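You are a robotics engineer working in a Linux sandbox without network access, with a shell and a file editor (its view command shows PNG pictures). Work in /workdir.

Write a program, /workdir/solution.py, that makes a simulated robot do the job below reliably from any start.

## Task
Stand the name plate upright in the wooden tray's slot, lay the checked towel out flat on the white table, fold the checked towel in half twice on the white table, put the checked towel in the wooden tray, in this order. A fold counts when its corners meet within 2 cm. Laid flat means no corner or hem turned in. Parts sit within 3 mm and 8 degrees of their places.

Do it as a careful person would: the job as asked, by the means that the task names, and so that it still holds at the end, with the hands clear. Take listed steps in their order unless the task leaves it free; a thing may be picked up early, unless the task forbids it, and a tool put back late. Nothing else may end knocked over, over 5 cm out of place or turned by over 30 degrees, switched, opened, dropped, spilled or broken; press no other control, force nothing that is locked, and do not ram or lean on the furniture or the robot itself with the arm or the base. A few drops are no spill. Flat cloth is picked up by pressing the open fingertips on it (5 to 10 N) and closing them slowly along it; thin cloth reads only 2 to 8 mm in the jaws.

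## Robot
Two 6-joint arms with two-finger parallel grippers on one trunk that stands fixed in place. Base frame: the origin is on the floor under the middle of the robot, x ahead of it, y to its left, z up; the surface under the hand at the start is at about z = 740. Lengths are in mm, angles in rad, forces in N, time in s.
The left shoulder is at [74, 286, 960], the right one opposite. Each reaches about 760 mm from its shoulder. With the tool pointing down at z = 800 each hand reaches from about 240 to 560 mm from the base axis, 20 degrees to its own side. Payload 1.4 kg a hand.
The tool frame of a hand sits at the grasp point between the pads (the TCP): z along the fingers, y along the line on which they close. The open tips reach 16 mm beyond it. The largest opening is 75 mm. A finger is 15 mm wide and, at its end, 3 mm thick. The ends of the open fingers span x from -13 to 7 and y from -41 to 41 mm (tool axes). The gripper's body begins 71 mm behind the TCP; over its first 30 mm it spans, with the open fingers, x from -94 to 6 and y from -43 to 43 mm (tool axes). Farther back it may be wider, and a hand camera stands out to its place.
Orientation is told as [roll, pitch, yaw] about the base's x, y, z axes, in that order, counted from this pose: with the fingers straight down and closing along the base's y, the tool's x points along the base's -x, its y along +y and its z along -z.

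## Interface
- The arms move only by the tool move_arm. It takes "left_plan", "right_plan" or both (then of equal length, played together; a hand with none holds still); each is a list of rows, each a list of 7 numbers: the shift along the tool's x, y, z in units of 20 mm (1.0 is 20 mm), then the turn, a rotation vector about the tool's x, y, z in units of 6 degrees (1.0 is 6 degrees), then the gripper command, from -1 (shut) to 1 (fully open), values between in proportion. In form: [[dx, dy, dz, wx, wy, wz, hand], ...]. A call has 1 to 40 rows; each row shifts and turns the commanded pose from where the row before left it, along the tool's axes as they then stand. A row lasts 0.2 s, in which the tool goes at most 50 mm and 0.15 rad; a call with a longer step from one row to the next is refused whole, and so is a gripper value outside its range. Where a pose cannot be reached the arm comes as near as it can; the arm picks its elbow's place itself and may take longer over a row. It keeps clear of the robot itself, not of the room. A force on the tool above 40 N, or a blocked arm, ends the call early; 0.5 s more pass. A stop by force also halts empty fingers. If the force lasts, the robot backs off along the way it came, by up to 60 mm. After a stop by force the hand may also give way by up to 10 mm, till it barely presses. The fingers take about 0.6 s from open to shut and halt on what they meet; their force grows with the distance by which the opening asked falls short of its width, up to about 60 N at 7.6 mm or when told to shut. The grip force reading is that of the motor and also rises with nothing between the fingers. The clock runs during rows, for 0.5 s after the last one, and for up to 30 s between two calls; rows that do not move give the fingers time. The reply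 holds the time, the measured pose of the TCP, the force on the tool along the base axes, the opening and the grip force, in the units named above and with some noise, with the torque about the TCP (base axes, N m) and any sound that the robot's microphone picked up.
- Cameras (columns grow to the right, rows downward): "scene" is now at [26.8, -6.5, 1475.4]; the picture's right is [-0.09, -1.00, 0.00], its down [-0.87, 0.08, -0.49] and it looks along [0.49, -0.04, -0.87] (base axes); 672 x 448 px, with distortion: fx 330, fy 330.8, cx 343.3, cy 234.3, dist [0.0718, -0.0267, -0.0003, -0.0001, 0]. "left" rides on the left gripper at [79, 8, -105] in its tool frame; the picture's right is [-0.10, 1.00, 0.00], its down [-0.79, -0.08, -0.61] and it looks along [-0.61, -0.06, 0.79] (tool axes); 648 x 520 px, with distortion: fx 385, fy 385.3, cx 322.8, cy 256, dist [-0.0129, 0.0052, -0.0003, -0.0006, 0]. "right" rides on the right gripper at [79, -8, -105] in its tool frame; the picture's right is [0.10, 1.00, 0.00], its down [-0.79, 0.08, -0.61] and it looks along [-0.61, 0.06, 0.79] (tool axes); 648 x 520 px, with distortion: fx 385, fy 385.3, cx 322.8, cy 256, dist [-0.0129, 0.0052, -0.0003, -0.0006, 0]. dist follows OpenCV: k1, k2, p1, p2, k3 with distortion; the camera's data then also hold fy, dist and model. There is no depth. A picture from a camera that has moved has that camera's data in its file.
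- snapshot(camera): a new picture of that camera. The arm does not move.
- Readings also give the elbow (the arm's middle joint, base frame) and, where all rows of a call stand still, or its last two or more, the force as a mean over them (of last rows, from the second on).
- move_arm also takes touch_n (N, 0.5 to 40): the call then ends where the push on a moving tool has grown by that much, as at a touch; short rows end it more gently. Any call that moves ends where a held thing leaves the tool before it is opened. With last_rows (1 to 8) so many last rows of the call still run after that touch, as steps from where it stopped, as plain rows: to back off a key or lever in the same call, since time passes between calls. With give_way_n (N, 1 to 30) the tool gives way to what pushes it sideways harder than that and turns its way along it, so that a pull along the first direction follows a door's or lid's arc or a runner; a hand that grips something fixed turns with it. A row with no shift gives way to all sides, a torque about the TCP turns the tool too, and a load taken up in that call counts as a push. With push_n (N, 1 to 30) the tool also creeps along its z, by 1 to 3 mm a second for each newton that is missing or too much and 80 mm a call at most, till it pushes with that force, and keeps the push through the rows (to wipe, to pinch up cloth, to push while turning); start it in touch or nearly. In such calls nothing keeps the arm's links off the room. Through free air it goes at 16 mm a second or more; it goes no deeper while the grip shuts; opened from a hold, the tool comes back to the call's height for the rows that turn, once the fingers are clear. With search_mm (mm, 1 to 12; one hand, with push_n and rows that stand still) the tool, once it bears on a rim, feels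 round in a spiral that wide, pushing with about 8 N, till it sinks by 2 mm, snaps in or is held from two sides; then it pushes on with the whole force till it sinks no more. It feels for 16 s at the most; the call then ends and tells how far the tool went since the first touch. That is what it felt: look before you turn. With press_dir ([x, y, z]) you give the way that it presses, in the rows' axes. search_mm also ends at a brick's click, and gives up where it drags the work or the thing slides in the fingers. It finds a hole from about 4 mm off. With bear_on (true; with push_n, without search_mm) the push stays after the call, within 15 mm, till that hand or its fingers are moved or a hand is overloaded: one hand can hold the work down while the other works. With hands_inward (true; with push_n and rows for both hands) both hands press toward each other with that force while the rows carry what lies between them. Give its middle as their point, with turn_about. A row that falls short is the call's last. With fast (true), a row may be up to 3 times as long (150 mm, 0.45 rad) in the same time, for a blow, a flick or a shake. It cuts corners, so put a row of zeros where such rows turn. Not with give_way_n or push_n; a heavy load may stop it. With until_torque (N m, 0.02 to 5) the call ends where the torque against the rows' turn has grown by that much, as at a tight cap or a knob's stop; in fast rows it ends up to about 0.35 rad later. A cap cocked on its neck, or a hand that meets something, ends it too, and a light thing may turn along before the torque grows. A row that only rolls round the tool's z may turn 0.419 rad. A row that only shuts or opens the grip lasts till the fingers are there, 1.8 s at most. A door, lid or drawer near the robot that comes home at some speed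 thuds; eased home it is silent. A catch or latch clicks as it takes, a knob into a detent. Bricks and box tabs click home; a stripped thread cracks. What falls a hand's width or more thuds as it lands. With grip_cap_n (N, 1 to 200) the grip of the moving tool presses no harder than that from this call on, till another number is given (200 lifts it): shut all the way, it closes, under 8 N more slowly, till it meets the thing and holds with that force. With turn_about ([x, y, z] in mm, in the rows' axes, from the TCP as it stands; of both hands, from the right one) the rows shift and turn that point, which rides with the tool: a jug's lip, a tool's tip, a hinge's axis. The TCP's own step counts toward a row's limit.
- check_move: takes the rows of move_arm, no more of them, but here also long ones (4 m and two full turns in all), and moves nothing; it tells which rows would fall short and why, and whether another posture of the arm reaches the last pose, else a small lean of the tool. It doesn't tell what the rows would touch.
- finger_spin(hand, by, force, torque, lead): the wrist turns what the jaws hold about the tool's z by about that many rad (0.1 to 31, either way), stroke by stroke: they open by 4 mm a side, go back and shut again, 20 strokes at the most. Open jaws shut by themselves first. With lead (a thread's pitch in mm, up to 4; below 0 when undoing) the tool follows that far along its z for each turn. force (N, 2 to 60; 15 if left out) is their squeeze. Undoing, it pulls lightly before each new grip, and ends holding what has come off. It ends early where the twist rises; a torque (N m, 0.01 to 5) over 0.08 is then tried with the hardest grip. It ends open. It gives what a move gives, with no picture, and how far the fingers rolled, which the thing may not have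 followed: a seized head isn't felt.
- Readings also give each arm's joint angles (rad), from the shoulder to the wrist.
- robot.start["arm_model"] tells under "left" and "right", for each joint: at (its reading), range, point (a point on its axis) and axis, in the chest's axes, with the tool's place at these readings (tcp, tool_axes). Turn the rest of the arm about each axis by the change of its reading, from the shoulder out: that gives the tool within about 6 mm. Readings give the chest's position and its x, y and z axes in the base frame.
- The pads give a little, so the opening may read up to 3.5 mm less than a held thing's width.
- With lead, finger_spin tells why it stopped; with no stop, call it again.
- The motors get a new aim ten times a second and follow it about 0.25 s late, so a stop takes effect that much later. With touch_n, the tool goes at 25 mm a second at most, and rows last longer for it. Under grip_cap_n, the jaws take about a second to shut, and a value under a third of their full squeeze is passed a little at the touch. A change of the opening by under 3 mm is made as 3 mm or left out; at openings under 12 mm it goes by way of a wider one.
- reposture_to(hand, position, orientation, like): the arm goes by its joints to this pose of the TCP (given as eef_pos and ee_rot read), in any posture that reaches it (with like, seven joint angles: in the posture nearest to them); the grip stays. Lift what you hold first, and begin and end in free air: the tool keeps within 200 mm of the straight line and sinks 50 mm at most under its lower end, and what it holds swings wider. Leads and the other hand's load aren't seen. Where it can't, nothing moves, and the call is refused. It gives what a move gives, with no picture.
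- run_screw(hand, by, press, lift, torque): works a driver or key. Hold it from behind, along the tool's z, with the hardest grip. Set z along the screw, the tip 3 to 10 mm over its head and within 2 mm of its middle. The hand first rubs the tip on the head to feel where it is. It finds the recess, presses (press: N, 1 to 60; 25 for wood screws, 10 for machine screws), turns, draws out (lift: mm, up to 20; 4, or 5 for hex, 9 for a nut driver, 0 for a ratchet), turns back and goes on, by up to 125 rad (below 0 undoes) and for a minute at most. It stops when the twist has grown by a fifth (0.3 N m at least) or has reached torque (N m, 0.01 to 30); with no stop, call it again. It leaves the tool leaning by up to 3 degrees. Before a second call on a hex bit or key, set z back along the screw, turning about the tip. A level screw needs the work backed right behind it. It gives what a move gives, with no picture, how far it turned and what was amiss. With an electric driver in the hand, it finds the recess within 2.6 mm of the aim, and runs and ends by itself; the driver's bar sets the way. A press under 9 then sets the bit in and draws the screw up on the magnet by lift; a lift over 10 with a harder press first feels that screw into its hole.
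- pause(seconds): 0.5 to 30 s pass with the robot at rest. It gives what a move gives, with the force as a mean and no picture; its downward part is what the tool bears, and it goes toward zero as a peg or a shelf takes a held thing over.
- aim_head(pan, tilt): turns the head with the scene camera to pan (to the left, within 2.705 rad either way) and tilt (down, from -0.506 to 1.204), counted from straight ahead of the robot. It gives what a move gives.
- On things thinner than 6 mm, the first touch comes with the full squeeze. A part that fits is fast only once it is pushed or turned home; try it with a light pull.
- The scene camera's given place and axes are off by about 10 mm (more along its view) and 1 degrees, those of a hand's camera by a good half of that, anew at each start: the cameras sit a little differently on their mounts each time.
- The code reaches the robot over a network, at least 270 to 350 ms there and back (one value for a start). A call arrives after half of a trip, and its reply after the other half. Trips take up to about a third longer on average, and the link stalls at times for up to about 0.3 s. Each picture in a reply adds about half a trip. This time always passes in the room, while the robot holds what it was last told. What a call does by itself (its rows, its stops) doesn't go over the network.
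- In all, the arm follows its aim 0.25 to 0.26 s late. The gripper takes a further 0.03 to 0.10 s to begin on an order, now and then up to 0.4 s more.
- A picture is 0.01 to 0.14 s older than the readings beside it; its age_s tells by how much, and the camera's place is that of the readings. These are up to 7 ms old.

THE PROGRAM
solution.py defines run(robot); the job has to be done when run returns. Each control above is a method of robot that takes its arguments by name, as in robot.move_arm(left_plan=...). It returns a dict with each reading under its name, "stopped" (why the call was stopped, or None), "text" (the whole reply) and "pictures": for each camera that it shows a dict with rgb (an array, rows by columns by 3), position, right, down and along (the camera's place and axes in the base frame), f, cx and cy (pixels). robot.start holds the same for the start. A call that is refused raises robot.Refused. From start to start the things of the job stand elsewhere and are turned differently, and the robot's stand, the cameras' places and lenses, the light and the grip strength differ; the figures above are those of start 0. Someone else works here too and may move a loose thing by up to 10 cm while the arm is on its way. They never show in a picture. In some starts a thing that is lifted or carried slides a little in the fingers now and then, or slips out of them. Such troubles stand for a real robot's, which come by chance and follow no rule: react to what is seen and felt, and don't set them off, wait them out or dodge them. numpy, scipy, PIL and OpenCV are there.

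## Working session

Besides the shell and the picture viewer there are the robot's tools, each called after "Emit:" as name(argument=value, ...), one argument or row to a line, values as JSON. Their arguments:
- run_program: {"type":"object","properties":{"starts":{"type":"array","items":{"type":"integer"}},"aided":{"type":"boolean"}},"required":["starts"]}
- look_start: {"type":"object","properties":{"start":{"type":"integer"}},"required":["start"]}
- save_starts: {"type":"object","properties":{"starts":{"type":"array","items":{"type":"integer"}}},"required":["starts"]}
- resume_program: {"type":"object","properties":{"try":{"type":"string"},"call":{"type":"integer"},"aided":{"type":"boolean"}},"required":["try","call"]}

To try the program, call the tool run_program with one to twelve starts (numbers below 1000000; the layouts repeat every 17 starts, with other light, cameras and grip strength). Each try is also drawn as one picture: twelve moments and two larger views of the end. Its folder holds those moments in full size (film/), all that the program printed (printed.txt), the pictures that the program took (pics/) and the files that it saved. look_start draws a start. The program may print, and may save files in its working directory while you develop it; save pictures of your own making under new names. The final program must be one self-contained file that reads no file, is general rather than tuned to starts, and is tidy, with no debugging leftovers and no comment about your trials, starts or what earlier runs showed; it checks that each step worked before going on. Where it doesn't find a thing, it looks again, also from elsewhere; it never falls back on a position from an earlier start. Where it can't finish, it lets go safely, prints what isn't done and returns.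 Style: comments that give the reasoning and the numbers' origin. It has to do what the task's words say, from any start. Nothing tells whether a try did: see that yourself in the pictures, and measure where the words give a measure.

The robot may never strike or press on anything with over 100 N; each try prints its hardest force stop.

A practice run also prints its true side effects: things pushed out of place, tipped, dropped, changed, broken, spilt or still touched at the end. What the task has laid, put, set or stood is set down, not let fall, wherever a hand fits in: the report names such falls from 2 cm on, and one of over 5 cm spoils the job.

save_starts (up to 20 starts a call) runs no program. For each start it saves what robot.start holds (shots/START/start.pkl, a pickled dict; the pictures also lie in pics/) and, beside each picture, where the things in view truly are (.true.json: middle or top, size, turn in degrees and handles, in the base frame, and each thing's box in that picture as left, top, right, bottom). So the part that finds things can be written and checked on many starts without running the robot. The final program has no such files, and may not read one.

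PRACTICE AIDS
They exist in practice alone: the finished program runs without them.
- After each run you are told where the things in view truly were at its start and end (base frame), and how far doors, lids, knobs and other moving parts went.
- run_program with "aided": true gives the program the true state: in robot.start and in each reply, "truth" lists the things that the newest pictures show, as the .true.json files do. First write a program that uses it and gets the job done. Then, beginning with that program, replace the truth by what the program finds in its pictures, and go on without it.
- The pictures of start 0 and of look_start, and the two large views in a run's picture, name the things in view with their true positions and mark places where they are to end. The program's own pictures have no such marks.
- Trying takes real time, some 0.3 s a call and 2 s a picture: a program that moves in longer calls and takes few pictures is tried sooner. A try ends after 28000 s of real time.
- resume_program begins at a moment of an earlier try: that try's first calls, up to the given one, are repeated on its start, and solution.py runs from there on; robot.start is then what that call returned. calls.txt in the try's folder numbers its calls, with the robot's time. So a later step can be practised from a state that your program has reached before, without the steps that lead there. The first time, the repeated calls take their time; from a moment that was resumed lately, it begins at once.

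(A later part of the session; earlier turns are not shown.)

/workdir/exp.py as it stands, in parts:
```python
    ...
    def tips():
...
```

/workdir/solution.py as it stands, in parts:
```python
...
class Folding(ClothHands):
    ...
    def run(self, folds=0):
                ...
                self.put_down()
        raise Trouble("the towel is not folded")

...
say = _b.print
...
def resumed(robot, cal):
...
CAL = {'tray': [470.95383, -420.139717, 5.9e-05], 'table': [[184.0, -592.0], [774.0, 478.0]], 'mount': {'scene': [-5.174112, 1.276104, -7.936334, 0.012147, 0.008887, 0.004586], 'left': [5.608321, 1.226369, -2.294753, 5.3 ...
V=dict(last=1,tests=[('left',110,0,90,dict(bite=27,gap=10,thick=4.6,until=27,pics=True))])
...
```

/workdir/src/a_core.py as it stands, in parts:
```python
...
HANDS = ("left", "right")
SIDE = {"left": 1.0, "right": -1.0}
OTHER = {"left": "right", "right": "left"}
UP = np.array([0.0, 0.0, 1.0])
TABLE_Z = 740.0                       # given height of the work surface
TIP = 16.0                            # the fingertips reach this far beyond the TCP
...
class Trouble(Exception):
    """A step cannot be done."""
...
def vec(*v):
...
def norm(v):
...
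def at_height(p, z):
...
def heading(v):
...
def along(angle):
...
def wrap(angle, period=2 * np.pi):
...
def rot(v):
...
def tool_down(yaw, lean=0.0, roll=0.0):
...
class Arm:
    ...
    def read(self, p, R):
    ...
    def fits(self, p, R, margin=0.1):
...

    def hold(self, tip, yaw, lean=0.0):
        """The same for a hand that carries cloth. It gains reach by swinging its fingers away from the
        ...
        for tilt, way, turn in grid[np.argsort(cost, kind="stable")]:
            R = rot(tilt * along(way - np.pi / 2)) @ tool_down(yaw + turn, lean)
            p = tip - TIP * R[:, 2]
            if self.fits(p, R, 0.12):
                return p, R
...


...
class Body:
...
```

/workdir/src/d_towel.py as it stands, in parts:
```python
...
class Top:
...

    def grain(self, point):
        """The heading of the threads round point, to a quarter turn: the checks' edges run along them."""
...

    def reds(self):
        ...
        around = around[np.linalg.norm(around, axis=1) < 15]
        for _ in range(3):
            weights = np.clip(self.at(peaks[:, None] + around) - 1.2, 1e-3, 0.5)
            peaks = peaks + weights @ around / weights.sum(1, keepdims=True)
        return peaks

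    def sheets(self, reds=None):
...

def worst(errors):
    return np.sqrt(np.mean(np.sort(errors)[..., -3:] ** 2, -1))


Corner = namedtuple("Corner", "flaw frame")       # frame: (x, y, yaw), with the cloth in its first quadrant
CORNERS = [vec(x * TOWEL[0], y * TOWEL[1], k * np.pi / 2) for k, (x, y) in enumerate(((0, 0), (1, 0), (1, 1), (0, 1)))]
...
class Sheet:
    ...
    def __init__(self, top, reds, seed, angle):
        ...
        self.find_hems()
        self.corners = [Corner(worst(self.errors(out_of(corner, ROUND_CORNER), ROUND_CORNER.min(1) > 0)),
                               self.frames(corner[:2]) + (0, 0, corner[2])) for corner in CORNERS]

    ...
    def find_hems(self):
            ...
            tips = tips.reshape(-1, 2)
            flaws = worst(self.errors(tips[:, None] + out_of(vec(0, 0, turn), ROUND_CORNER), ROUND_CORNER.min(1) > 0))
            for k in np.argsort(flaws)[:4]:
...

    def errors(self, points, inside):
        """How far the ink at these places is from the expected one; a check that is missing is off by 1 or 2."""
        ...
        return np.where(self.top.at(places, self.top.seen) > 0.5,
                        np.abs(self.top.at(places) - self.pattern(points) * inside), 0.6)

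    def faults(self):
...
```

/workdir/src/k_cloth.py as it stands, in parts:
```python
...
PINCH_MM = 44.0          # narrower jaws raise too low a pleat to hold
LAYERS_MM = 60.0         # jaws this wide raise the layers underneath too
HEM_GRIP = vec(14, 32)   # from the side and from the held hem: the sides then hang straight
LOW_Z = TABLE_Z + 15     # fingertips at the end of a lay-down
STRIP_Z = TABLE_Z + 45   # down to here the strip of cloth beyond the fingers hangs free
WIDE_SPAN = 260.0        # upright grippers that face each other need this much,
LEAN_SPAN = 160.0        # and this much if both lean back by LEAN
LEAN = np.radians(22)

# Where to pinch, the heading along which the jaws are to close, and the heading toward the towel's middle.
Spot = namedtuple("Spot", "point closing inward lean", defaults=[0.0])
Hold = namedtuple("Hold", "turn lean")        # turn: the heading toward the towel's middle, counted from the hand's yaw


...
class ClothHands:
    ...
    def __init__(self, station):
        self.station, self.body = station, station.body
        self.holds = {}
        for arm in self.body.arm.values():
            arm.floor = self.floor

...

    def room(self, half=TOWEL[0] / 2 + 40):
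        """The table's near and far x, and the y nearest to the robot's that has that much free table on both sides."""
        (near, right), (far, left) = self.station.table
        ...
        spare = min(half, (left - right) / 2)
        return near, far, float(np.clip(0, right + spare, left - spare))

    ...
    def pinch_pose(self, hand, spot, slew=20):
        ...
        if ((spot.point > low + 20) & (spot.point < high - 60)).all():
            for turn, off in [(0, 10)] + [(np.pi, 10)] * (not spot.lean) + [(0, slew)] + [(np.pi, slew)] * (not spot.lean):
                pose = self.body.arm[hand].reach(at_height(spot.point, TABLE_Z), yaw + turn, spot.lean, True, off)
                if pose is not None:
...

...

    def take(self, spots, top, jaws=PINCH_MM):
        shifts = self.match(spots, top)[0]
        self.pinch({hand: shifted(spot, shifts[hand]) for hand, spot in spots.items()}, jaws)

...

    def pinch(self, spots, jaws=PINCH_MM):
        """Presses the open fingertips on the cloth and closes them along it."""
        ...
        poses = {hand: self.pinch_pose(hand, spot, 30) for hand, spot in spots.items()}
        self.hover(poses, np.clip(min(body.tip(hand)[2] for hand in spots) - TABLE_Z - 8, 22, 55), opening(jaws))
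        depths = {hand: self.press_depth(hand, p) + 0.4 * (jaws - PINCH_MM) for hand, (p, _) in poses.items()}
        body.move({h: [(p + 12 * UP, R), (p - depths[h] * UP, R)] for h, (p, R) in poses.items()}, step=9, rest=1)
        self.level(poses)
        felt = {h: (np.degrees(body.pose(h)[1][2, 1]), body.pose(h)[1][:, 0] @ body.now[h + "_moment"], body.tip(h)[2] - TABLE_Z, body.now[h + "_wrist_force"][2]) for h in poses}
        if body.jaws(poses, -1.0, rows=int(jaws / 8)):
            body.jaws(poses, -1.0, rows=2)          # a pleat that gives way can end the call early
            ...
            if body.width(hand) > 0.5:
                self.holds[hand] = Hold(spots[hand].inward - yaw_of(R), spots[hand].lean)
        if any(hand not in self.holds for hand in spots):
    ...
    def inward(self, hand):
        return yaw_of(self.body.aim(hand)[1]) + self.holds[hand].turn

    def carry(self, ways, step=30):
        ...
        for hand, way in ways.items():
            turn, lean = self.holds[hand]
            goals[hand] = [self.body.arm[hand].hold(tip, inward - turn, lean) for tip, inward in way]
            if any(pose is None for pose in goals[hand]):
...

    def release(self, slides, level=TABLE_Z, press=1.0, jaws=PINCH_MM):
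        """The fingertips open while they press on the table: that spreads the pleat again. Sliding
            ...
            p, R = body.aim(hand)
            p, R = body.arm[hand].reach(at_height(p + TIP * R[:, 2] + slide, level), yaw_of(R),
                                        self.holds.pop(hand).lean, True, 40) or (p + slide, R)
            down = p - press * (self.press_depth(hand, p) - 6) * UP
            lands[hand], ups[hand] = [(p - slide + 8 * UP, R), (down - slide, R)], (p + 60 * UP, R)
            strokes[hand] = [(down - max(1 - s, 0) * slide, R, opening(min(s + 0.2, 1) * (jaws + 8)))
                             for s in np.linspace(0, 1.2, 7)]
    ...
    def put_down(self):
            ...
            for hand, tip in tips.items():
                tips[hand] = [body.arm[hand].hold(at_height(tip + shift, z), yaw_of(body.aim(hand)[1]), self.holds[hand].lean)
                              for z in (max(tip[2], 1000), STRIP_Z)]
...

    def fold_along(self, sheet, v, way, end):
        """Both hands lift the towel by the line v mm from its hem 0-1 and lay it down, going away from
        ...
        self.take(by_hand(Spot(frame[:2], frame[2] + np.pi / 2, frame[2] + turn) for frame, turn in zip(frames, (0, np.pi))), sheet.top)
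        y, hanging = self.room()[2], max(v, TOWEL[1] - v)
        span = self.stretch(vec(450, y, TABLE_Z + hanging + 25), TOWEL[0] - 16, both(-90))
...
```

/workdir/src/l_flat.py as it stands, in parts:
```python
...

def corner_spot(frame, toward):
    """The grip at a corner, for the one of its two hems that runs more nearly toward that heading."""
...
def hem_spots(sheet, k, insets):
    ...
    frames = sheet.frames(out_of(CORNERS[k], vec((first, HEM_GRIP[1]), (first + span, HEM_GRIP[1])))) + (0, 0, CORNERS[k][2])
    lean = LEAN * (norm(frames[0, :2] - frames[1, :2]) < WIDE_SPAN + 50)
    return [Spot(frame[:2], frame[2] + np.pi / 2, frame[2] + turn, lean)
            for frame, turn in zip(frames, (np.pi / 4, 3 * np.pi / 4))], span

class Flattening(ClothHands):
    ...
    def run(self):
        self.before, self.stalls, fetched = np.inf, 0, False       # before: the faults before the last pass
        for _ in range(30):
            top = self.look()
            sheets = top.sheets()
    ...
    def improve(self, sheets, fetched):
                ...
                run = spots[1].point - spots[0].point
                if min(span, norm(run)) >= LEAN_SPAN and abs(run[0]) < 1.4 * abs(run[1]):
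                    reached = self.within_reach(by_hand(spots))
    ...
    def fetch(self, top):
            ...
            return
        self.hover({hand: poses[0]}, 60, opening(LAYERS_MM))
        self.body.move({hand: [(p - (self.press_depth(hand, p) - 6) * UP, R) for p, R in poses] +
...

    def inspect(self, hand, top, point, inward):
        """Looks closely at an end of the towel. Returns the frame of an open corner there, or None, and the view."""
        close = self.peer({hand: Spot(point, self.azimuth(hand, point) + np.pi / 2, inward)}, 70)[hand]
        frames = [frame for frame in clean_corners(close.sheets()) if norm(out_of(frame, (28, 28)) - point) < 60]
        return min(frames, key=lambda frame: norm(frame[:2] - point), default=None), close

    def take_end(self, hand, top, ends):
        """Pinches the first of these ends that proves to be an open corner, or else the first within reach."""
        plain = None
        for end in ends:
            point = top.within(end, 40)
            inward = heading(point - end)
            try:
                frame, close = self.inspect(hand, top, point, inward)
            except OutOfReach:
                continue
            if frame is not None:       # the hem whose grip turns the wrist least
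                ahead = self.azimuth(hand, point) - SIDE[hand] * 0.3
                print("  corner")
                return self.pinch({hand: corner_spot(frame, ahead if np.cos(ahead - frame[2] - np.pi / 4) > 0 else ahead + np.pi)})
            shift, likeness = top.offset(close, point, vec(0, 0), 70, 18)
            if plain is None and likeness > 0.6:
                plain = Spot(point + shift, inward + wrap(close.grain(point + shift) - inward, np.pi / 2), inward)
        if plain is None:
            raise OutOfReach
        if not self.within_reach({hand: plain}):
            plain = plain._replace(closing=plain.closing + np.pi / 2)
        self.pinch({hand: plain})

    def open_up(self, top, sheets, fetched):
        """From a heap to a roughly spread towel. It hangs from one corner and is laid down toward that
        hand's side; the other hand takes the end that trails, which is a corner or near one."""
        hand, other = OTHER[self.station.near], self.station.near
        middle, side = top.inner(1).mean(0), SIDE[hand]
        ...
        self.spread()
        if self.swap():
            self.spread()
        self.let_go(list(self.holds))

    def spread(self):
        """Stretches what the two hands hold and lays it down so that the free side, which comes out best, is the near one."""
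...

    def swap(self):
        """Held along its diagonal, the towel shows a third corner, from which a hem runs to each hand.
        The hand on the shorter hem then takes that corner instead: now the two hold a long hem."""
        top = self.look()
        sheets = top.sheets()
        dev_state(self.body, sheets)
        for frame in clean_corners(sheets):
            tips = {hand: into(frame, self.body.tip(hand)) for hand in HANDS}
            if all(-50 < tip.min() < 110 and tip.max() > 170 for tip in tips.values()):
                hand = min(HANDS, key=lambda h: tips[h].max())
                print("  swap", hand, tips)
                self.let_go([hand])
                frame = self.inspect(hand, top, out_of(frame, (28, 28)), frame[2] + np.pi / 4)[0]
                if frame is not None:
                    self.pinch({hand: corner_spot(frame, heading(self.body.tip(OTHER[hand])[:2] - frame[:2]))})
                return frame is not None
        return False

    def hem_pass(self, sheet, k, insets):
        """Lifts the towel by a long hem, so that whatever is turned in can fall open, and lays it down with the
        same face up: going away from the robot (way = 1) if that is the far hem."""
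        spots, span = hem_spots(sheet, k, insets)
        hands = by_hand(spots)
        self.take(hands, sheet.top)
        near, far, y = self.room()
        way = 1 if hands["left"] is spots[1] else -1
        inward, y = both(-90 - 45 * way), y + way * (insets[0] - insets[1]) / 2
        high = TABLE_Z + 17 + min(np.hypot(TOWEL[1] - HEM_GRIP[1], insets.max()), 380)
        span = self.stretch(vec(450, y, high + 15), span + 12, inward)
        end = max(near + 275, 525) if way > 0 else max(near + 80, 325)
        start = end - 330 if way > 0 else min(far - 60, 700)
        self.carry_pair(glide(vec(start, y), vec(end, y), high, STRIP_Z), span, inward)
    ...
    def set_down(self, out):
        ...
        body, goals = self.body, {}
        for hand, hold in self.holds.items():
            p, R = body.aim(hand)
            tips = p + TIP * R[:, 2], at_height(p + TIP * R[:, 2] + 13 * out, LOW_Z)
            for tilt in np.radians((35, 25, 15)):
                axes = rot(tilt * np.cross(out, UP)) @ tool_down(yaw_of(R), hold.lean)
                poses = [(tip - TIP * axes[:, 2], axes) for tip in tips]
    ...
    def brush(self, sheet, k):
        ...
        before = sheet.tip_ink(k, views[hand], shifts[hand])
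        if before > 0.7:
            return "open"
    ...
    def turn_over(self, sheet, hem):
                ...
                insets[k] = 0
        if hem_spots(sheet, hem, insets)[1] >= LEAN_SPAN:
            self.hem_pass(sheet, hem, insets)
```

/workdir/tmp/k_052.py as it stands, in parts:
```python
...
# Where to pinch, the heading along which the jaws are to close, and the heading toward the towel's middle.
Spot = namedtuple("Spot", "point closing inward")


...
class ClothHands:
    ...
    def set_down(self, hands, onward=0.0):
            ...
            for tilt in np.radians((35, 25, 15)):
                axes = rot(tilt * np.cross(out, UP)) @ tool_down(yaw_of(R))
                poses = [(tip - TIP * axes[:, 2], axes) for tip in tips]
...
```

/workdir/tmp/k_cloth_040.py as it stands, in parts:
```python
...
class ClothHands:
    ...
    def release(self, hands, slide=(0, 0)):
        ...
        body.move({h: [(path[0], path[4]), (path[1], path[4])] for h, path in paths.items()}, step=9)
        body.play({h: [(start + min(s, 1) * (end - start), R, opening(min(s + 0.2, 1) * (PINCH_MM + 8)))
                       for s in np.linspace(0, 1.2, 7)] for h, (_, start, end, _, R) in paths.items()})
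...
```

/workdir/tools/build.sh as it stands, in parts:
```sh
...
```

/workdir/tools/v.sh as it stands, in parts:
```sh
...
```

```bash
cd /workdir; cat tools/lg.py; for s in $(ls -d runs/057_start* | sed 's/.*start//' | sort -n); do echo "== $s"; grep -v -e level -e offset -e settle -e snap runs/057_start$s/log.txt | head -17 | cut -c1-120 | sed 's/ r-\?[0-9.]* M.*//; s/array//g' | tr '\n' '|'; echo; done
```

```text
"""lg.py run starts: condensed logs"""
import sys,re
run=sys.argv[1]
for i in sys.argv[2:]:
    out=[]
    for l in open(f'runs/{run}_start{i}/log.txt'):
        l=l.rstrip()
        if "level" in l: out.append("~"+l.split()[-1].replace("0.","")); continue
        if "offset" in l:
            m=re.findall(r'-?[\d.]+',l); 
            if float(m[2])<0.86 or max(abs(float(m[0])),abs(float(m[1])))>int(__import__("os").environ.get("OFF",20)): out.append('off(%s,%s %s)'%(m[0][:-1],m[1][:-1],m[2]))
            continue
        m=re.match(r'#(\d+) ([lr]) (\S+) y(\S+) w(\S+) c(\d) d(\d+) (.*)',l)
        if m: out.append('%s:c%s/%s w%s'%(m[2],m[6],m[7],m[5])+('!(%s y%s %s)'%(m[3],m[4],m[8]) if float(m[5])<0.5 else '')); continue
        m=re.match(r'#(\d+) t(\d+) open (\S+) (.*)',l)
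        if m: out.append('\n  #%s %s %s |'%(m[1],m[3],re.sub(r'(\d\.\d)\d',r'\1',m[4]).replace('faults ','f').replace('slack ','s'))); continue
        out.append(re.sub(r'np.float64\((\d+).0\)',r'\1',l.strip()))
    print('==',i,' '.join(out))
== 0
#49 t101 open 0.3(0,29,0,0) [7, 4, 2] 0.14 1.73 0.60 1.73 faults 208 slack -14|OutOfReach open_up:1699 |  fetch [-66.5 -40. ]|#54 t124 open 0.36(5,28,0,0) [10, 5, 4] 0.09 1.73 0.60 1.72 faults 183 slack 7|  corner|#63 l 559,227 y-31 w2.3 c3 d26|#65 t151 open 0.34(3,0,0,155) [15, 4, 3] 0.58 2.00 0.60 1.40 faults 132 slack 46|#73 r 372,-76 y142 w2.3 c1 d42|  span 477 lag 18|#82 t188 open 0.47(2,13,4,23) [29, 8, 2] 1.41 0.60 1.90 0.24 faults 149 slack 6|  swap right {'left': ([-46.4, 387.8]), 'right': ([235.2,  35.3])}|#91 r 369,-82 y45 w2.3 c0 d20|  span 420 lag 17|#101 t245 open 0.8(2,0,4,2) [66] 0.08 0.11 1.72 1.95 faults 55 slack 3|  hem 0 [0. 0.]|#114 l 350,207 y-91 w2.3 c2 d24|#114 r 354,-197 y90 w2.3 c1 d13|
== 1
#50 t103 open 0.3(0,30,0,0) [4, 3, 2] 0.64 0.76 0.60 1.69 faults 213 slack -16|OutOfReach open_up:1699 |  fetch [-152.5  -40. ]|#55 t126 open 0.39(6,30,0,0) [9, 4, 4] 0.15 0.76 0.60 1.71 faults 142 slack 18|  corner|#64 l 568,239 y-36 w2.3 c3 d38|#67 t154 open 0.35(1,0,0,149) [13, 7, 3] 0.57 0.60 0.60 1.32 faults 82 slack 7|  corner|#75 r 388,-108 y74 w2.3 c1 d36|  span 500 lag 11|#84 t186 open 0.53(3,20,4,24) [40, 8, 2] 1.22 1.73 1.92 0.17 faults 132 slack 2|  swap right {'left': ([-26.5, 401.9]), 'right': ([251.6,   5.6])}|#94 t207 open 0.58(3,0,3,2) [41, 6, 5] 0.64 1.73 1.92 0.13 faults 131 slack -2|OutOfReach open_up:1699 |  fetch [-137.    -3.5]|#99 t224 open 0.58(2,0,3,1) [45, 5, 4] 0.50 1.73 1.80 0.09 faults 126 slack 12|  corner|
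== 2
#49 t100 open 0.3(0,29,0,0) [7, 4, 2] 0.23 1.73 0.60 1.73 faults 212 slack -17|OutOfReach open_up:1699 |  fetch [-65. -40.]|#54 t121 open 0.35(5,29,0,0) [8, 5, 4] 0.11 1.41 0.60 1.73 faults 182 slack 19|  corner|#61 l 555,236 y-26 w2.2 c3 d19|#63 t149 open 0.27(0,2,1,159) [7, 4, 3] 0.79 2.00 0.60 1.52 faults 219 slack -15|#69 r 396,-50 y143 w2.2 c1 d55|  span 409 lag 13|#76 t180 open 0.45(1,0,3,24) [30, 11] 1.36 0.60 1.70 0.26 faults 153 slack 15|  swap right {'left': ([  6.2, 407.2]), 'right': ([186.3,  63.6])}|#86 r 398,-149 y64 w2.5 c0 d21|  span 416 lag 15|#95 t231 open 0.83(1,0,2,3) [66, 2] 0.08 0.09 1.73 1.96 faults 55 slack -0|  hem 0 [0. 0.]|#108 l 346,208 y-89 w2.4 c2 d24|#108 r 348,-190 y91 w2.4 c1 d14|
== 3
#49 t103 open 0.3(0,29,0,0) [7, 3, 2] 0.09 1.73 0.60 1.73 faults 200 slack -13|  corner|#56 l 529,258 y-28 w2.3 c3 d24|#58 t139 open 0.28(0,2,2,157) [15, 6, 5] 1.41 1.41 2.00 0.50 faults 208 slack 33|#64 r 390,-46 y138 w3.1 c1 d55|  span 405 lag 19|#71 t176 open 0.43(0,0,3,26) [27, 11] 1.41 0.60 1.82 0.55 faults 125 slack 21|  swap left {'left': ([-13.8, 221.6]), 'right': ([312.8,  42.2])}|#81 l 413,66 y-67 w2.3 c2 d23|  span 353 lag 20|#91 t230 open 0.36(2,0,1,0) [16, 11, 6] 0.27 1.41 0.60 2.00 faults 130 slack 17|OutOfReach open_up:1699 |  fetch [-100.9    0.2]|#96 t246 open 0.36(1,0,1,0) [16, 11, 6] 0.18 0.60 0.60 2.00 faults 170 slack 9|#108 l 370,-52 y-53 w2.3 c0 d34|#110 t284 open 0.31(153,0,0,0) [9, 7, 3] 0.54 0.60 0.60 1.70 faults 179 slack 15|#116 r 380,28 y0 w3.1 c2 d51|
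== 4
#49 t106 open 0.3(0,29,0,0) [4, 3, 3] 0.82 1.14 0.60 1.72 faults 211 slack -17|OutOfReach open_up:1699 |  fetch [-60.5 -40. ]|#54 t126 open 0.38(0,28,0,0) [8, 4, 2] 1.73 0.76 1.73 0.22 faults 218 slack 4|  corner|#61 l 567,384 y-26 w2.3 c3 d23|#64 t153 open 0.31(0,1,0,155) [17, 4, 3] 1.63 0.60 1.60 0.63 faults 149 slack 6|  corner|#71 r 362,-87 y44 w2.3 c1 d18|  span 500 lag 12|#81 t187 open 0.52(5,21,4,21) [43, 9] 1.31 0.60 1.89 0.04 faults 115 slack 1|  swap right {'left': ([-11.4, 411.1]), 'right': ([251.6,   5.5])}|#91 t216 open 0.57(5,0,3,0) [42, 7, 3] 0.58 0.76 1.77 0.11 faults 120 slack 6|OutOfReach open_up:1699 |  fetch [-100.7  -23.6]|#96 t231 open 0.58(5,0,3,0) [46, 7, 4] 0.50 1.73 1.76 0.08 faults 123 slack 5|  corner|
== 5
#49 t102 open 0.3(0,29,0,0) [7, 4, 2] 0.19 1.73 0.60 1.73 faults 211 slack -17|OutOfReach open_up:1699 |  fetch [-65.6 -40. ]|#54 t123 open 0.38(6,28,0,0) [10, 5, 4] 0.13 1.71 0.60 1.73 faults 186 slack 16|  corner|#60 l 572,243 y-32 w2.3 c3 d20|#63 t148 open 0.29(0,0,2,153) [9, 4, 3] 0.56 1.73 0.60 1.41 faults 153 slack 32|  corner|#71 r 383,-107 y65 w2.3 c1 d17|  span 500 lag 10|#80 t181 open 0.53(2,19,4,21) [43, 9, 2] 1.13 0.60 1.84 0.08 faults 116 slack 11|  swap right {'left': ([-14.6, 400.4]), 'right': ([259.2,   1.8])}|#90 r 382,-94 y57 w2.3 c0 d22|  span 434 lag 24|#100 t234 open 0.83(1,0,4,2) [66] 1.72 1.98 0.17 0.15 faults 55 slack 1|  hem 2 [0. 0.]|#113 l 350,211 y-91 w2.3 c2 d21|
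== 6
#50 t103 open 0.3(0,29,0,0) [7, 3, 2] 0.12 1.73 0.60 1.73 faults 212 slack -16|OutOfReach open_up:1699 |  fetch [-62.6 -40. ]|#55 t124 open 0.35(5,29,0,0) [8, 4, 4] 1.73 0.60 1.72 0.09 faults 202 slack 15|  corner|#62 l 550,289 y-32 w2.3 c3 d30|#65 t150 open 0.33(0,2,0,156) [10, 9, 5] 0.57 0.60 1.73 1.97 faults 191 slack 12|#73 r 396,-76 y145 w2.1 c1 d48|  span 496 lag 21|#83 t188 open 0.49(4,6,4,22) [31, 8] 1.37 0.60 1.70 0.12 faults 127 slack 5|  swap right {'left': ([-46.6, 397.6]), 'right': ([233.9,  29.9])}|#93 t220 open 0.57(3,0,3,0) [46, 7, 3] 0.29 0.76 1.71 0.17 faults 110 slack 13|OutOfReach open_up:1699 |  fetch [-106.6  -15.9]|#98 t236 open 0.58(3,1,3,0) [44, 7, 7] 0.39 1.73 1.30 0.17 faults 122 slack -0|  corner|#105 l 277,-52 y-35 w2.3 c0 d13|
== 7
#49 t105 open 0.3(0,29,0,0) [4, 4, 2] 2.00 1.34 1.41 0.79 faults 237 slack 10|OutOfReach open_up:1699 |  fetch [-160.  -40.]|#54 t127 open 0.38(1,30,0,0) [7, 5, 3] 0.25 0.60 0.60 1.73 faults 138 slack 25|  corner|#62 l 597,387 y-21 w2.4 c3 d18|#65 t160 open 0.26(0,1,2,154) [8, 5, 3] 1.98 1.73 0.60 0.55 faults 184 slack 20|  corner|#71 r 335,-48 y52 w3.0 c1 d31|  span 393 lag 14|#77 t187 open 0.48(17,0,0,20) [39, 4] 0.63 1.67 0.60 1.71 faults 137 slack 13|#82 t209 open 0.56(16,1,0,0) [41, 9] 0.19 1.73 1.41 1.73 faults 130 slack 21|  hem 0 [  0. 140.]|#94 l 608,319 y-117 w2.1 c3 d35|#94 r 475,152 y55 w2.2 c2 d45|STOP fell short {'left': ([ 448.,  287., 1091.]), 'right': ([ 454.,   77., 1068.])}|Lost improve:1640 hem_pass:1757 stretch:1495 carry:1482 |
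== 8
#49 t107 open 0.3(0,30,0,0) [4, 3, 2] 0.70 0.60 0.60 1.73 faults 209 slack -23|OutOfReach open_up:1699 |  fetch [-116.7  -40. ]|#54 t130 open 0.35(2,28,0,0) [8, 4, 3] 0.15 0.60 0.60 1.73 faults 152 slack 30|  corner|#60 l 542,191 y-26 w2.3 c3 d19|#62 t153 open 0.32(0,2,3,157) [11, 3, 2] 0.60 1.73 2.00 0.58 faults 216 slack 16|  corner|#69 r 395,-87 y67 w2.3 c1 d18|  span 500 lag 10|#79 t186 open 0.54(0,18,4,23) [47, 4] 1.33 1.73 1.73 0.08 faults 121 slack 5|  swap right {'left': ([ -4. , 407.9]), 'right': ([265.4,   5.8])}|#89 r 376,-90 y56 w2.3 c0 d27|  span 435 lag 26|#99 t236 open 0.82(0,0,3,2) [66] 1.73 2.00 0.10 0.10 faults 55 slack 1|  hem 2 [0. 0.]|#110 l 363,211 y-95 w2.3 c2 d18|
== 9
#49 t102 open 0.3(0,29,0,0) [4, 4, 2] 0.77 1.73 2.00 1.34 faults 244 slack -2|OutOfReach open_up:1699 |  fetch [-114.8  -40. ]|#54 t125 open 0.4(0,28,0,0) [8, 6, 5] 1.73 0.60 1.73 0.12 faults 206 slack 5|  corner|#61 l 589,283 y-24 w2.1 c3 d24|#64 t150 open 0.25(16,1,2,151) [8, 3, 2] 0.60 1.41 1.41 0.66 faults 158 slack 9|#74 r 350,-18 y154 w2.8 c1 d61|  span 358 lag 16|#80 t190 open 0.45(9,1,1,15) [34, 3] 0.69 1.37 1.27 1.69 faults 152 slack 28|#85 t202 open 0.51(8,1,1,0) [39, 3, 2] 0.13 1.28 0.85 1.73 faults 143 slack 16|  hem 0 [ 0. 40.]|#96 l 574,189 y-133 w2.1 c3 d33|#96 r 369,-50 y52 w2.0 c0 d88|  span 346 lag 14|#106 t248 open 0.97(7,0,0,0) [88] 0.11 0.10 0.08 0.07 faults 0 slack 8|   nick 0 1.25 0.93|
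== 11
#49 t104 open 0.3(0,29,0,0) [4, 4, 3] 0.24 1.70 0.60 1.73 faults 210 slack 9|  corner|#56 l 532,407 y-27 w2.3 c3 d24|#59 t140 open 0.32(4,4,4,158) [19, 3, 2] 0.34 1.29 0.60 1.72 faults 172 slack 16|#65 r 398,-52 y5 w3.2 c1 d39|  span 410 lag 24|#72 t174 open 0.45(6,2,5,24) [38, 8] 1.38 0.60 1.30 0.15 faults 102 slack 19|  swap left {'left': ([-25.4, 219.7]), 'right': ([274.9,  -4.2])}|#84 l 442,168 y-58 w2.2 c2 d25|  span 348 lag 16|#95 t227 open 0.42(6,4,1,15) [28, 6, 4] 1.41 0.60 1.98 0.08 faults 110 slack 27|OutOfReach open_up:1699 |  fetch [-113.7    9.5]|#100 t242 open 0.48(3,2,0,8) [22, 7, 6] 0.08 0.60 0.60 1.41 faults 151 slack 22|  corner|#107 l 315,64 y-47 w2.2 c0 d21|#109 t266 open 0.22(153,2,2,0) [5, 4, 3] 1.27 0.73 1.72 0.96 faults 180 slack 23|
== 13
#49 t103 open 0.3(0,29,0,0) [4, 3, 2] 0.67 0.76 0.60 1.73 faults 204 slack -20|OutOfReach open_up:1699 |  fetch [-63.3 -40. ]|#54 t122 open 0.37(5,22,0,0) [8, 5, 4] 1.73 0.60 1.73 0.21 faults 200 slack 9|  corner|#61 l 566,394 y132 w2.3 c3 d26|#64 t154 open 0.28(4,3,1,146) [6, 4, 4] 0.48 1.70 1.41 0.60 faults 175 slack 10|#73 r 304,2 y106 w2.3 c1 d56|  span 420 lag 14|#82 t192 open 0.49(2,0,2,17) [33, 2, 2] 0.20 0.76 1.41 1.41 faults 122 slack 12|  swap left {'left': ([-32.8, 238.1]), 'right': ([331.1,  81.8])}|#92 l 389,212 y-71 w2.5 c2 d13|  span 387 lag 18|#102 t248 open 0.65(15,6,2,0) [40, 12, 5] 0.12 0.81 1.41 1.73 faults 135 slack 5|  hem 0 [ 0. 40.]|#114 l 371,233 y-79 w2.3 c3 d12|#114 r 448,-86 y103 w2.1 c1 d30|
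```

```bash
cd /workdir; mkdir -p old; cp -r src old/src_057; python - <<'E'
import re
def sub(path, a, b, n=1):
    s=open(path).read(); assert s.count(a)>=1, (path,a); 
    if n==1: assert s.count(a)==1,(path,a,s.count(a))
    open(path,'w').write(s.replace(a,b))
K='src/k_cloth.py'; L='src/l_flat.py'; D='src/d_towel.py'
# --- drop the leaning pinch
sub(K,'''LAYERS_MM = 60.0         # jaws this wide raise the layers underneath too
''','')
sub(K,'''WIDE_SPAN = 260.0        # upright grippers that face each other need this much,
LEAN_SPAN = 160.0        # and this much if both lean back by LEAN
LEAN = np.radians(22)
''','''WIDE_SPAN = 260.0        # two grippers that face each other need this much
''')
sub(K,'''Spot = namedtuple("Spot", "point closing inward lean", defaults=[0.0])
Hold = namedtuple("Hold", "turn lean")        # turn: the heading toward the towel's middle, counted from the hand's yaw
''','''Spot = namedtuple("Spot", "point closing inward")
''')
sub(K,'''        self.holds = {}
        for arm''','''        self.holds = {}       # for each hand that holds cloth: the heading toward the towel's middle, counted from its yaw
        for arm''')
sub(K,'''    def room(self, half=TOWEL[0] / 2 + 40):
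        """The table's near and far x, and the y nearest to the robot's that has that much free table on both sides."""''','''    def room(self, half=TOWEL[0] / 2 + 40, wish=0.0):
        """The table's near and far x, and the y nearest to wish that has that much free table on both sides."""''')
sub(K,'np.clip(0, right + spare','np.clip(wish, right + spare')
sub(K,'''            for turn, off in [(0, 10)] + [(np.pi, 10)] * (not spot.lean) + [(0, slew)] + [(np.pi, slew)] * (not spot.lean):
                pose = self.body.arm[hand].reach(at_height(spot.point, TABLE_Z), yaw + turn, spot.lean, True, off)''','''            for turn, off in ((0, 10), (np.pi, 10), (0, slew), (np.pi, slew)):
                pose = self.body.arm[hand].reach(at_height(spot.point, TABLE_Z), yaw + turn, 0.0, True, off)''')
sub(K,'''    def take(self, spots, top, jaws=PINCH_MM):
        shifts = self.match(spots, top)[0]
        self.pinch({hand: shifted(spot, shifts[hand]) for hand, spot in spots.items()}, jaws)''','''    def take(self, spots, top):
        shifts = self.match(spots, top)[0]
        self.pinch({hand: shifted(spot, shifts[hand]) for hand, spot in spots.items()})''')
sub(K,'def pinch(self, spots, jaws=PINCH_MM):','def pinch(self, spots):')
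sub(K,'22, 55), opening(jaws))','22, 55), opening(PINCH_MM))')
sub(K,'''        depths = {hand: self.press_depth(hand, p) + 0.4 * (jaws - PINCH_MM) for hand, (p, _) in poses.items()}
        body.move({h: [(p + 12 * UP, R), (p - depths[h] * UP, R)] for''','''        body.move({h: [(p + 12 * UP, R), (p - self.press_depth(h, p) * UP, R)] for''')
sub(K,'rows=int(jaws / 8))','rows=5)')
sub(K,'Hold(spots[hand].inward - yaw_of(R), spots[hand].lean)','spots[hand].inward - yaw_of(R)')
sub(K,'+ self.holds[hand].turn','+ self.holds[hand]')
sub(K,'''            turn, lean = self.holds[hand]
            goals[hand] = [self.body.arm[hand].hold(tip, inward - turn, lean) for''','''            goals[hand] = [self.body.arm[hand].hold(tip, inward - self.holds[hand]) for''')
sub(K,'def release(self, slides, level=TABLE_Z, press=1.0, jaws=PINCH_MM):','def release(self, slides):')
sub(K,'''            p, R = body.arm[hand].reach(at_height(p + TIP * R[:, 2] + slide, level), yaw_of(R),
                                        self.holds.pop(hand).lean, True, 40) or (p + slide, R)
            down = p - press * (self''','''            p, R = body.arm[hand].reach(at_height(p + TIP * R[:, 2] + slide, TABLE_Z), yaw_of(R), 0.0, True, 40) or (p + slide, R)
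            del self.holds[hand]
            down = p - (self''')
sub(K,'(jaws + 8)','(PINCH_MM + 8)')
sub(K,', yaw_of(body.aim(hand)[1]), self.holds[hand].lean)',', yaw_of(body.aim(hand)[1]))')
sub(K,'def fold_along(self, sheet, v, way, end):','def fold_along(self, sheet, v, way, end, aside=0.0):')
sub(K,'y, hanging = self.room()[2], max','y, hanging = self.room(wish=aside)[2], max')
sub('src/a_core.py','def hold(self, tip, yaw, lean=0.0):','def hold(self, tip, yaw):')
sub('src/a_core.py','@ tool_down(yaw + turn, lean)\n            p = tip - TIP * R[:, 2]\n            if self.fits(p, R, 0.12)','@ tool_down(yaw + turn)\n            p = tip - TIP * R[:, 2]\n            if self.fits(p, R, 0.12)')
sub(L,'''    lean = LEAN * (norm(frames[0, :2] - frames[1, :2]) < WIDE_SPAN + 50)
    return [Spot(frame[:2], frame[2] + np.pi / 2, frame[2] + turn, lean)
            for frame, turn in zip(frames, (np.pi / 4, 3 * np.pi / 4))], span''','''    return [Spot(frame[:2], frame[2] + np.pi / 2, frame[2] + turn) for frame, turn in zip(frames, (np.pi / 4, 3 * np.pi / 4))], span''')
sub(L,'min(span, norm(run)) >= LEAN_SPAN','min(span, norm(run)) >= HEM_SPAN')
sub(L,'insets)[1] >= LEAN_SPAN','insets)[1] >= HEM_SPAN')
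sub(L,'''def corner_spot(frame, toward):''','''HEM_SPAN = WIDE_SPAN + 30        # with room to open the jaws


def corner_spot(frame, toward):''')
sub(L,'opening(LAYERS_MM)','opening(60)')
sub(L,'''        for hand, hold in self.holds.items():
            p, R = body.aim(hand)
            tips''','''        for hand in self.holds:
            p, R = body.aim(hand)
            tips''')
sub(L,'tool_down(yaw_of(R), hold.lean)','tool_down(yaw_of(R))')
sub(L,'if before > 0.7:','if before > 0.45:')
# --- corners partly hidden by the fingers
sub(D,'''        self.corners = [Corner(worst(self.errors(out_of(corner, ROUND_CORNER), ROUND_CORNER.min(1) > 0)),
                               self.frames(corner[:2]) + (0, 0, corner[2])) for corner in CORNERS]''','''        self.corners = [Corner(self.flaws(out_of(corner, ROUND_CORNER)), self.frames(corner[:2]) + (0, 0, corner[2]))
                        for corner in CORNERS]''')
sub(D,'''            flaws = worst(self.errors(tips[:, None] + out_of(vec(0, 0, turn), ROUND_CORNER), ROUND_CORNER.min(1) > 0))''','''            flaws = self.flaws(tips[:, None] + out_of(vec(0, 0, turn), ROUND_CORNER))''')
sub(D,'''    def errors(self, points, inside):''','''    def errors(self, points, inside, unseen=0.6):''')
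sub(D,'''self.pattern(points) * inside), 0.6)
''','''self.pattern(points) * inside), unseen)

    def flaws(self, points):
        """The three worst errors round a corner. The fingers often hide the outer checks, which is no flaw by itself."""
        errors = self.errors(points, ROUND_CORNER.min(1) > 0, np.where(ROUND_CORNER.max(1) < 2 * CHECK, 0.47, 0.3))
        return np.sqrt(np.mean(np.sort(errors)[..., -3:] ** 2, -1))
''')
sub(D,'''def worst(errors):
    return np.sqrt(np.mean(np.sort(errors)[..., -3:] ** 2, -1))


''','')
sub(D,'''    def grain(self, point):''','''    def extent(self, frame, low, high):
        """The box, in that frame, round all ink between low and high; None if there is next to none."""
        points = into(frame, self.points[self.cloth & (self.ink > 0.6)])
        points = points[((points > low) & (points < high)).all(1)]
        return np.percentile(points, (0.5, 99.5), axis=0) + [[-RES / 2], [RES / 2]] if len(points) > 100 else None

    def grain(self, point):''')
s=open(L).read()
a=s.index('    def inspect('); b=s.index('    def spread(')
s=s[:a]+'''    def inspect(self, hand, top, point, inward):
        """Looks closely at an end of the towel. Returns the frame of an open corner there, the close view, and the
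        shift from the scene view to it; frame and shift are None where they don't show."""
        close = self.peer({hand: Spot(point, self.azimuth(hand, point) + np.pi / 2, inward)}, 70)[hand]
        frames = [frame for frame in clean_corners(close.sheets()) if norm(out_of(frame, (28, 28)) - point) < 60]
        shift, likeness = top.offset(close, point, vec(0, 0), 70, 18)
        return min(frames, key=lambda frame: norm(frame[:2] - point), default=None), close, shift if likeness > 0.6 else None

    def take_end(self, hand, top, ends):
        """Pinches the first of these ends that proves to be an open corner, or else the first within reach."""
        plain = None
        for end in ends:
            point = top.within(end, 40)
            inward = heading(point - end)
            try:
                frame, close, shift = self.inspect(hand, top, point, inward)
            except OutOfReach:
                continue
            if frame is not None:       # the hem whose grip turns the wrist least
                ahead = self.azimuth(hand, point) - SIDE[hand] * 0.3
                print("  corner")
                self.cornered.add(hand)
                return self.pinch({hand: corner_spot(frame, ahead if np.cos(ahead - frame[2] - np.pi / 4) > 0 else ahead + np.pi)})
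            if plain is None and shift is not None:
                plain = Spot(point + shift, inward + wrap(close.grain(point + shift) - inward, np.pi / 2), inward)
        if plain is None:
            raise OutOfReach
        if not self.within_reach({hand: plain}):
            plain = plain._replace(closing=plain.closing + np.pi / 2)
        self.cornered.discard(hand)
        self.pinch({hand: plain})

'''+s[s.index('    def open_up('):b].replace('''        if self.swap():
            self.spread()
''','''        for _ in range(3):
            if not self.swap():
                break
            self.spread()
''')+s[b:]
a=s.index('    def swap('); b=s.index('    def hem_pass(')
s=s[:a]+'''    def swap(self):
        """The spread towel shows further corners. One hand takes such a corner instead of what it holds, if that
        brings the two nearer to holding the ends of a long hem. Returns whether one did."""
        top, options = self.look(), []
        sheets = top.sheets()
        dev_state(self.body, sheets)
        for frame in clean_corners(sheets):
            for hand in HANDS:
                kept = self.body.tip(OTHER[hand])
                off, run = sorted(into(frame, kept))
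                on_hem = -70 < off < 110
                # Seen from a corner, the next one is 290 mm off along a short hem and 400 along a long one.
                long = run > (340 if OTHER[hand] in self.cornered else 260)
                spot = corner_spot(frame, heading(kept[:2] - frame[:2]))
                if ((long if on_hem else hand not in self.cornered and run > 220) and SIDE[hand] * (frame[1] - kept[1]) > 60
                        and self.within_reach({hand: spot})):
                    options.append(((hand not in self.cornered, on_hem * run), hand, frame))
        if not options:
            return False
        _, hand, seen = max(options, key=lambda option: option[0])
        print("  swap", hand, _, self.cornered)
        self.let_go([hand])
        frame, _, shift = self.inspect(hand, top, out_of(seen, (28, 28)), seen[2] + np.pi / 4)
        if frame is None and shift is None:
            return False
        frame = seen + np.r_[shift, 0] if frame is None else frame
        self.pinch({hand: corner_spot(frame, heading(self.body.tip(OTHER[hand])[:2] - frame[:2]))})
        self.cornered.add(hand)
        return True

'''+s[b:]
s=s.replace('''        self.before, self.stalls, fetched = np.inf, 0, False       # before: the faults before the last pass
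''','''        self.before, self.stalls, fetched = np.inf, 0, False       # before: the faults before the last pass
        self.cornered = set()                                      # the hands whose last grip was on a true corner
''')
open(L,'w').write(s)
E
cat > src/m_fold.py <<'E'


# ---------------------------------------------------------------- steps 3 and 4: folding, and into the tray

FOLDED = {1: vec(437, 157), 2: vec(211, 157)}      # as measured: each fold's bend takes up a few mm
LAYER = 1.15             # the cloth's thickness, as felt
BITE = 27.0              # so much of the hems stands up between the jaws
GAP = 11.0               # the outer finger comes down this far beyond the hems


class Folding(ClothHands):
    """The first fold is made by lifting the towel by the fold line; the corners then miss by twice the pinch's
    error. A pinch doesn't take several layers surely, so from then on the towel is held by its hems."""

    def run(self, folds=0):
        flipper = OTHER[self.station.near]
        for _ in range(10):
            try:
                if folds == 0:       # toward the flipping hand's side, so that it reaches both ends
                    self.fold_along(Flattening(self.station).run(), TOWEL[1] / 2, -1, max(self.room()[0] + 60, 340), SIDE[flipper] * 130)
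                else:
                    top, frame, size = self.packet(folds)
                    if frame is None:
                        folds = 0
                        continue
                    if folds == 2:
                        return self.stow(top, frame, size)
                    self.flip(flipper, top, frame, size)
                folds += 1
            except Lost as lost:
                blame(lost)
                self.put_down()
        raise Trouble("the towel is not folded")

    def packet(self, folds):
        """The view, and the folded towel's frame (x along its length, toward the tray) and size; None for the
        frame if the size is wrong. Corners that miss by 20 mm make it 10 mm wider across the fold."""
        top = self.look()
        sheets = top.sheets()
        if not sheets:
            return top, None, None
        frame, size = sheets[0].outline()
        if size[0] < size[1]:
            frame, size = frame + (0, 0, np.pi / 2), size[::-1]
        toward = SIDE[self.station.near] * np.pi / 2
        frame[2] = toward + wrap(frame[2] - toward, np.pi)
        dev_fold(self.body, frame, size, sheets[0])
        return top, frame if (np.abs(size - FOLDED[folds]) < 16).all() else None, size

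    def end_of(self, close, end, back):
        """end is a frame in the middle of a short end of the folded towel, with x pointing outward. Returns it as
        a close view shows it, going by the outermost hem and by the far side, where the corners are."""
        far, half = -np.sign(np.sin(end[2])), FOLDED[1][1] / 2
        box = close.extent(end, (-back, -half - 35), (45, half + 35))
        if box is None:
            raise Lost
        shift = vec(box[1, 0], box[int(far > 0), 1] - far * half)
        print("   end", shift, box.ravel())
        if np.abs(shift).max() > 30:
            raise Lost
        return np.r_[out_of(end, shift), end[2]]

    def take_hems(self, hand, top, end, layers):
        """One finger pins all layers, the other comes along the table and turns their hems up against it.
        Returns where the pinning finger stood."""
        body, out, thick = self.body, along(end[2]), layers * LAYER
        spot = Spot(end[:2], end[2], self.azimuth(hand, end[:2]) - SIDE[hand] * 0.3)
        shifts, views = self.match({hand: spot}, top)
        end = self.end_of(views[hand], end + np.r_[shifts[hand], 0], 60)
        pin = np.r_[out_of(end, (-BITE, 0)), TABLE_Z + thick]
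        p, upright = self.pinch_pose(hand, spot._replace(point=pin[:2]), 10)

        def roll(width):         # the pinning finger stands on the stack, the other on the table
            return rot(np.arcsin(thick / (width + 3)) * np.cross(UP, out))

        def pose(inner, R, width):
            return inner + width / 2 * R[:, 1] * np.sign(R[:, 1] @ out) - TIP * R[:, 2], R

        wide, R = BITE + GAP, roll(BITE + GAP) @ upright
        self.hover({hand: pose(pin, R, wide)}, 25, opening(wide))
        body.move({hand: [pose(pin + height * UP, R, wide) for height in (10, -self.press_depth(hand, p))]}, step=9, rest=1)
        self.level([hand])
        p, R = body.aim(hand)
        inner, R = p - pose(np.zeros(3), R, wide)[0], roll(BITE - 3) @ roll(wide).T @ R
        if body.play({hand: [(*pose(inner, R, width), opening(width)) for width in np.r_[wide - 5:0:-5, 0, 0, 0]]}):
            body.jaws([hand], -1.0, rows=2)
        self.holds[hand] = end[2] + np.pi - yaw_of(upright)
        w0 = body.width(hand)
        self.carry({hand: [(pin + 20 * UP - 3 * out, end[2] + np.pi), (pin + 65 * UP - 30 * out, end[2] + np.pi)]}, step=14)
        close = Top(body.look(hand), self.station.table, self.station.tray)
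        left = close.at(out_of(end, cells((-8, -10), (0, 10)) * RES)).mean()
        print("#%d hems %s w %.1f %.1f left %.2f roll %.1f" % (body.robot.n, hand[0], w0, body.width(hand), left, np.degrees(np.arcsin(abs(R[2, 1])))))
        dev_fold(body, end, vec(0, 0), None)
        if left > 0.4:           # a layer stayed behind
            self.lay_hems(hand, [pin + 12 * UP], end[2] + np.pi, out)
            raise Lost
        return pin

    def lay_hems(self, hand, way, inward, out):
        """Ends that way low over the towel. Only the finger on the side out moves off, and the hems fall after it."""
        body = self.body
        self.carry({hand: [(tip, inward) for tip in way]}, step=15)
        lag = (way[-1] - body.tip(hand)) * (1, 1, 0)
        print("   lag", way[-1] - body.tip(hand))
        p, R = body.aim(hand)
        body.play({hand: [(p + 0.7 * lag + width / 2 * out - min(width / 3, 6) * UP, R, opening(width + 4)) for width in range(0, 41, 8)]})
        del self.holds[hand]
        body.move({hand: (body.aim(hand)[0] + 65 * UP, R)}, step=15)

    def flip(self, hand, top, frame, size):
        """Lifts one end steeply till it hangs, which draws the other end about 55 mm along, and lays it on that one."""
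        on, half = along(frame[2]), size[0] / 2
        pin = self.take_hems(hand, top, np.r_[out_of(frame, (-half, 0)), frame[2] + np.pi], 2)
        high, end = pin + 40 * on + 200 * UP, np.r_[(pin + (FOLDED[1][0] - BITE - 55) * on)[:2], frame[2]]

        def arc(end):
            goal = np.r_[out_of(end, (2 - BITE, 0)), TABLE_Z + 14]
            return [goal + (high - goal) * (1 - np.sin(a), 1 - np.sin(a), np.cos(a) ** 1.3) for a in np.linspace(0, 1.57, 8)]

        self.carry({hand: [(tip, frame[2]) for tip in arc(end)[:4]]}, step=17)
        end = self.end_of(Top(self.body.look(hand), self.station.table, self.station.tray), end, 55)
        dev_fold(self.body, end, vec(0, 0), None)
        self.lay_hems(hand, arc(end)[4:], frame[2], on)

    def stow(self, top, frame, size):
        """The hand on the tray's side takes the four hems, turns the hanging towel lengthwise to the tray and lays it in."""
        hand, tray = self.station.near, self.station.tray
        pin = self.take_hems(hand, top, np.r_[out_of(frame, (size[0] / 2, 0)), frame[2]], 4)
        hanging, inward = FOLDED[2][0] - BITE, frame[2] + np.pi
        way = glide(out_of(tray, (TRAY_HALF[0] + 5, 0)), out_of(tray, (-78, 0)), RIM_Z + hanging, TRAY_FLOOR + 14)
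        above = pin + 110 * along(inward) + (hanging + 80) * UP
        self.carry({hand: [(above, inward), (way[0] + 50 * UP, tray[2])]}, step=20)
        self.lay_hems(hand, way, tray[2], -along(tray[2]))
        self.body.look(hand)
        self.look()
        dev_fold(self.body, tray, vec(0, 0), None)
E
grep -n "def into\|def out_of" -A6 src/b_tray.py; grep -n "^[A-Z_, ]* = " src/b_tray.py src/c_plate.py; cat tools/embed.py; ls tmp/cal*
```

```text
15:def into(frame, points):
16-    """Table points in a frame (x, y, yaw)."""
17-    return (np.asarray(points)[..., :2] - frame[:2]) @ rot(UP * frame[2])[:2, :2]
18-
19-
20:def out_of(frame, points):
21-    return np.asarray(points, float) @ rot(UP * frame[2])[:2, :2].T + frame[:2]
22-
23-
24-def tray_miss(view, rays, tray):
25-    """By how many pixels these rays (camera axes) pass outside the tray: two boxes with rounded edges."""
26-    d = rays @ view.R.T
src/b_tray.py:6:TRAY_HALF, RIM_Z, TRAY_FLOOR = vec(145, 112.5), 770.0, 746.0
src/b_tray.py:7:BOX_X, BOX_HALF, BOX_Z = -153.5, vec(8.8, 33), 770.5
src/b_tray.py:8:SLOT_HALF, SLOT_DEPTH = vec(4.75, 28.75), 24.5
src/b_tray.py:9:SQUARE = np.array([(1, 1), (1, -1), (-1, -1), (-1, 1)])
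src/b_tray.py:10:CAMERA_SPREAD = vec(6, 6, 8, 0.011, 0.011, 0.011)     # a hand camera's stated error: mm, rad
src/b_tray.py:11:TOE = vec(0, 41, TIP)        # the outer edge of a fully open fingertip
src/b_tray.py:12:APEX = vec(6, 1.2, TIP)      # the fingertip's corner that the hand camera sees; y counts from the pad
src/c_plate.py:6:PLATE_HALF = vec(28, 4, 28)
src/c_plate.py:7:LETTERING = ("######...####..#...##...#######.##......####",     # one sign a mm, on both faces
src/c_plate.py:15:LETTERING_UP = 10.5        # its middle above the plate's middle
"""embed.py run start : CAL literal for resumed runs"""
import sys; sys.path.insert(0,'/workdir/tools')
from off import *
run,i=sys.argv[1],int(sys.argv[2]); t,m,e,table=pickle.load(open(f'runs/{run}_start{i}/cal.pkl','rb'))[:4]; b=body(i)
L=lambda a: np.round(np.array(a,float),6).tolist()
print('CAL =',dict(tray=L(t),table=L(table),mount={c:L(v) for c,v in m.items()},error={c:L(v) for c,v in e.items()},seat={h:(L(p),L(R)) for h,(p,R) in b.seat.items()}))
tmp/cal.pkl
tmp/cal.py
tmp/cal0.py
tmp/cal11.py
tmp/cal16.py
tmp/cal2.py
tmp/cal3.py
tmp/cal4.py
tmp/cal52_4.py
tmp/cal57_5.py
tmp/cal6.py
```

```bash
cd /workdir
cat > tmp/e.py <<'E'
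def run(robot):
    r,s=resumed(robot,CAL); f=Folding(s)
    try: f.run(V.get('folds',1)); say('done',s.body.now['time'])
    except Exception as e: blame(e); say('not done', repr(e))
    say(open('log.txt').read()[-2500:])
E
tools/v.sh 57_5 "folds=1"; echo "
def _stop(self): raise Trouble('flatten')
Flattening.run=_stop" >> solution.py; python -c "import solution"
```

```text
(no output)
```

Emit:
resume_program(
  try="057_start5",
  call=152,
  aided=true,
)

```text
start 5: the program ran to its end; ended at 375 s after 19 calls; force stops 0; side effects: none; picture: runs/074_start5/film.png
truly, at the start (base frame, mm): name plate middle [238.0, -357.0, 768.0], turned -58.0 degrees; checked towel middle [447.0, 238.0, 759.0], its own corners [[408.0, 245.0, 741.0], [339.0, 164.0, 770.0], [445.0, 144.0, 741.0], [608.0, 287.0, 741.0]], 30% lying open; white table top [480.0, -55.0, 740.0], turned -90.0 degrees; linen tray top [470.0, -420.0, 746.0], turned -90.0 degrees; wooden tray middle [461.0, -420.0, 755.0], turned -90.0 degrees
truly, at the end (base frame, mm): name plate middle [238.0, -357.0, 768.0], turned -58.0 degrees; checked towel middle [436.0, -49.0, 749.0], its own corners [[507.0, -144.0, 742.0], [504.0, -143.0, 741.0], [474.0, -82.0, 760.0], [464.0, -77.0, 760.0]], 24% lying open; white table top [480.0, -55.0, 740.0], turned -90.0 degrees; linen tray top [470.0, -420.0, 746.0], turned -90.0 degrees; wooden tray middle [461.0, -420.0, 755.0], turned -90.0 degrees
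not done Trouble('flatten')
#2 t340 FOLD [426.   4.] -90.0 [434. 158.] 44 true 217,72,1 216,69,0 -217,63,0 -212,69,2 gaps [3, 8, 430, 434, 435, 429]
   offset [-6.  0.] 0.98 240
   offset [-4. -2.] 0.98 70
   end [0.1 6.4] [-60.1 -72.1   0.1  73.7]
   level l -0.10
   level l -0.03
#12 hems l w 3.1 2.7 left 0.01 roll 4.0
#12 t356 FOLD [414. 219.] 90.0 [0. 0.] None true -425,-81,1 -424,-77,0 -14,-37,59 -17,-51,68 gaps [4, 16, 414, 416, 417, 413]
   end [-13.7  11.7] [-55.7 -39.9 -13.7  90.2]
#14 t362 FOLD [ 429. -149.] -90.0 [0. 0.] None true -4,78,1 -5,74,0 -169,7,161 -159,39,169 gaps [4, 34, 232, 239, 240, 231]
   lag [-4.4 -0.9 -7.2]
#19 t374 FOLD [446. -41.] -93.0 [210. 189.] 5 true 98,66,1 98,63,0 38,29,19 34,19,19 gaps [3, 11, 81, 70, 72, 79]
Trouble run:1859 _stop:2075 flatten
```

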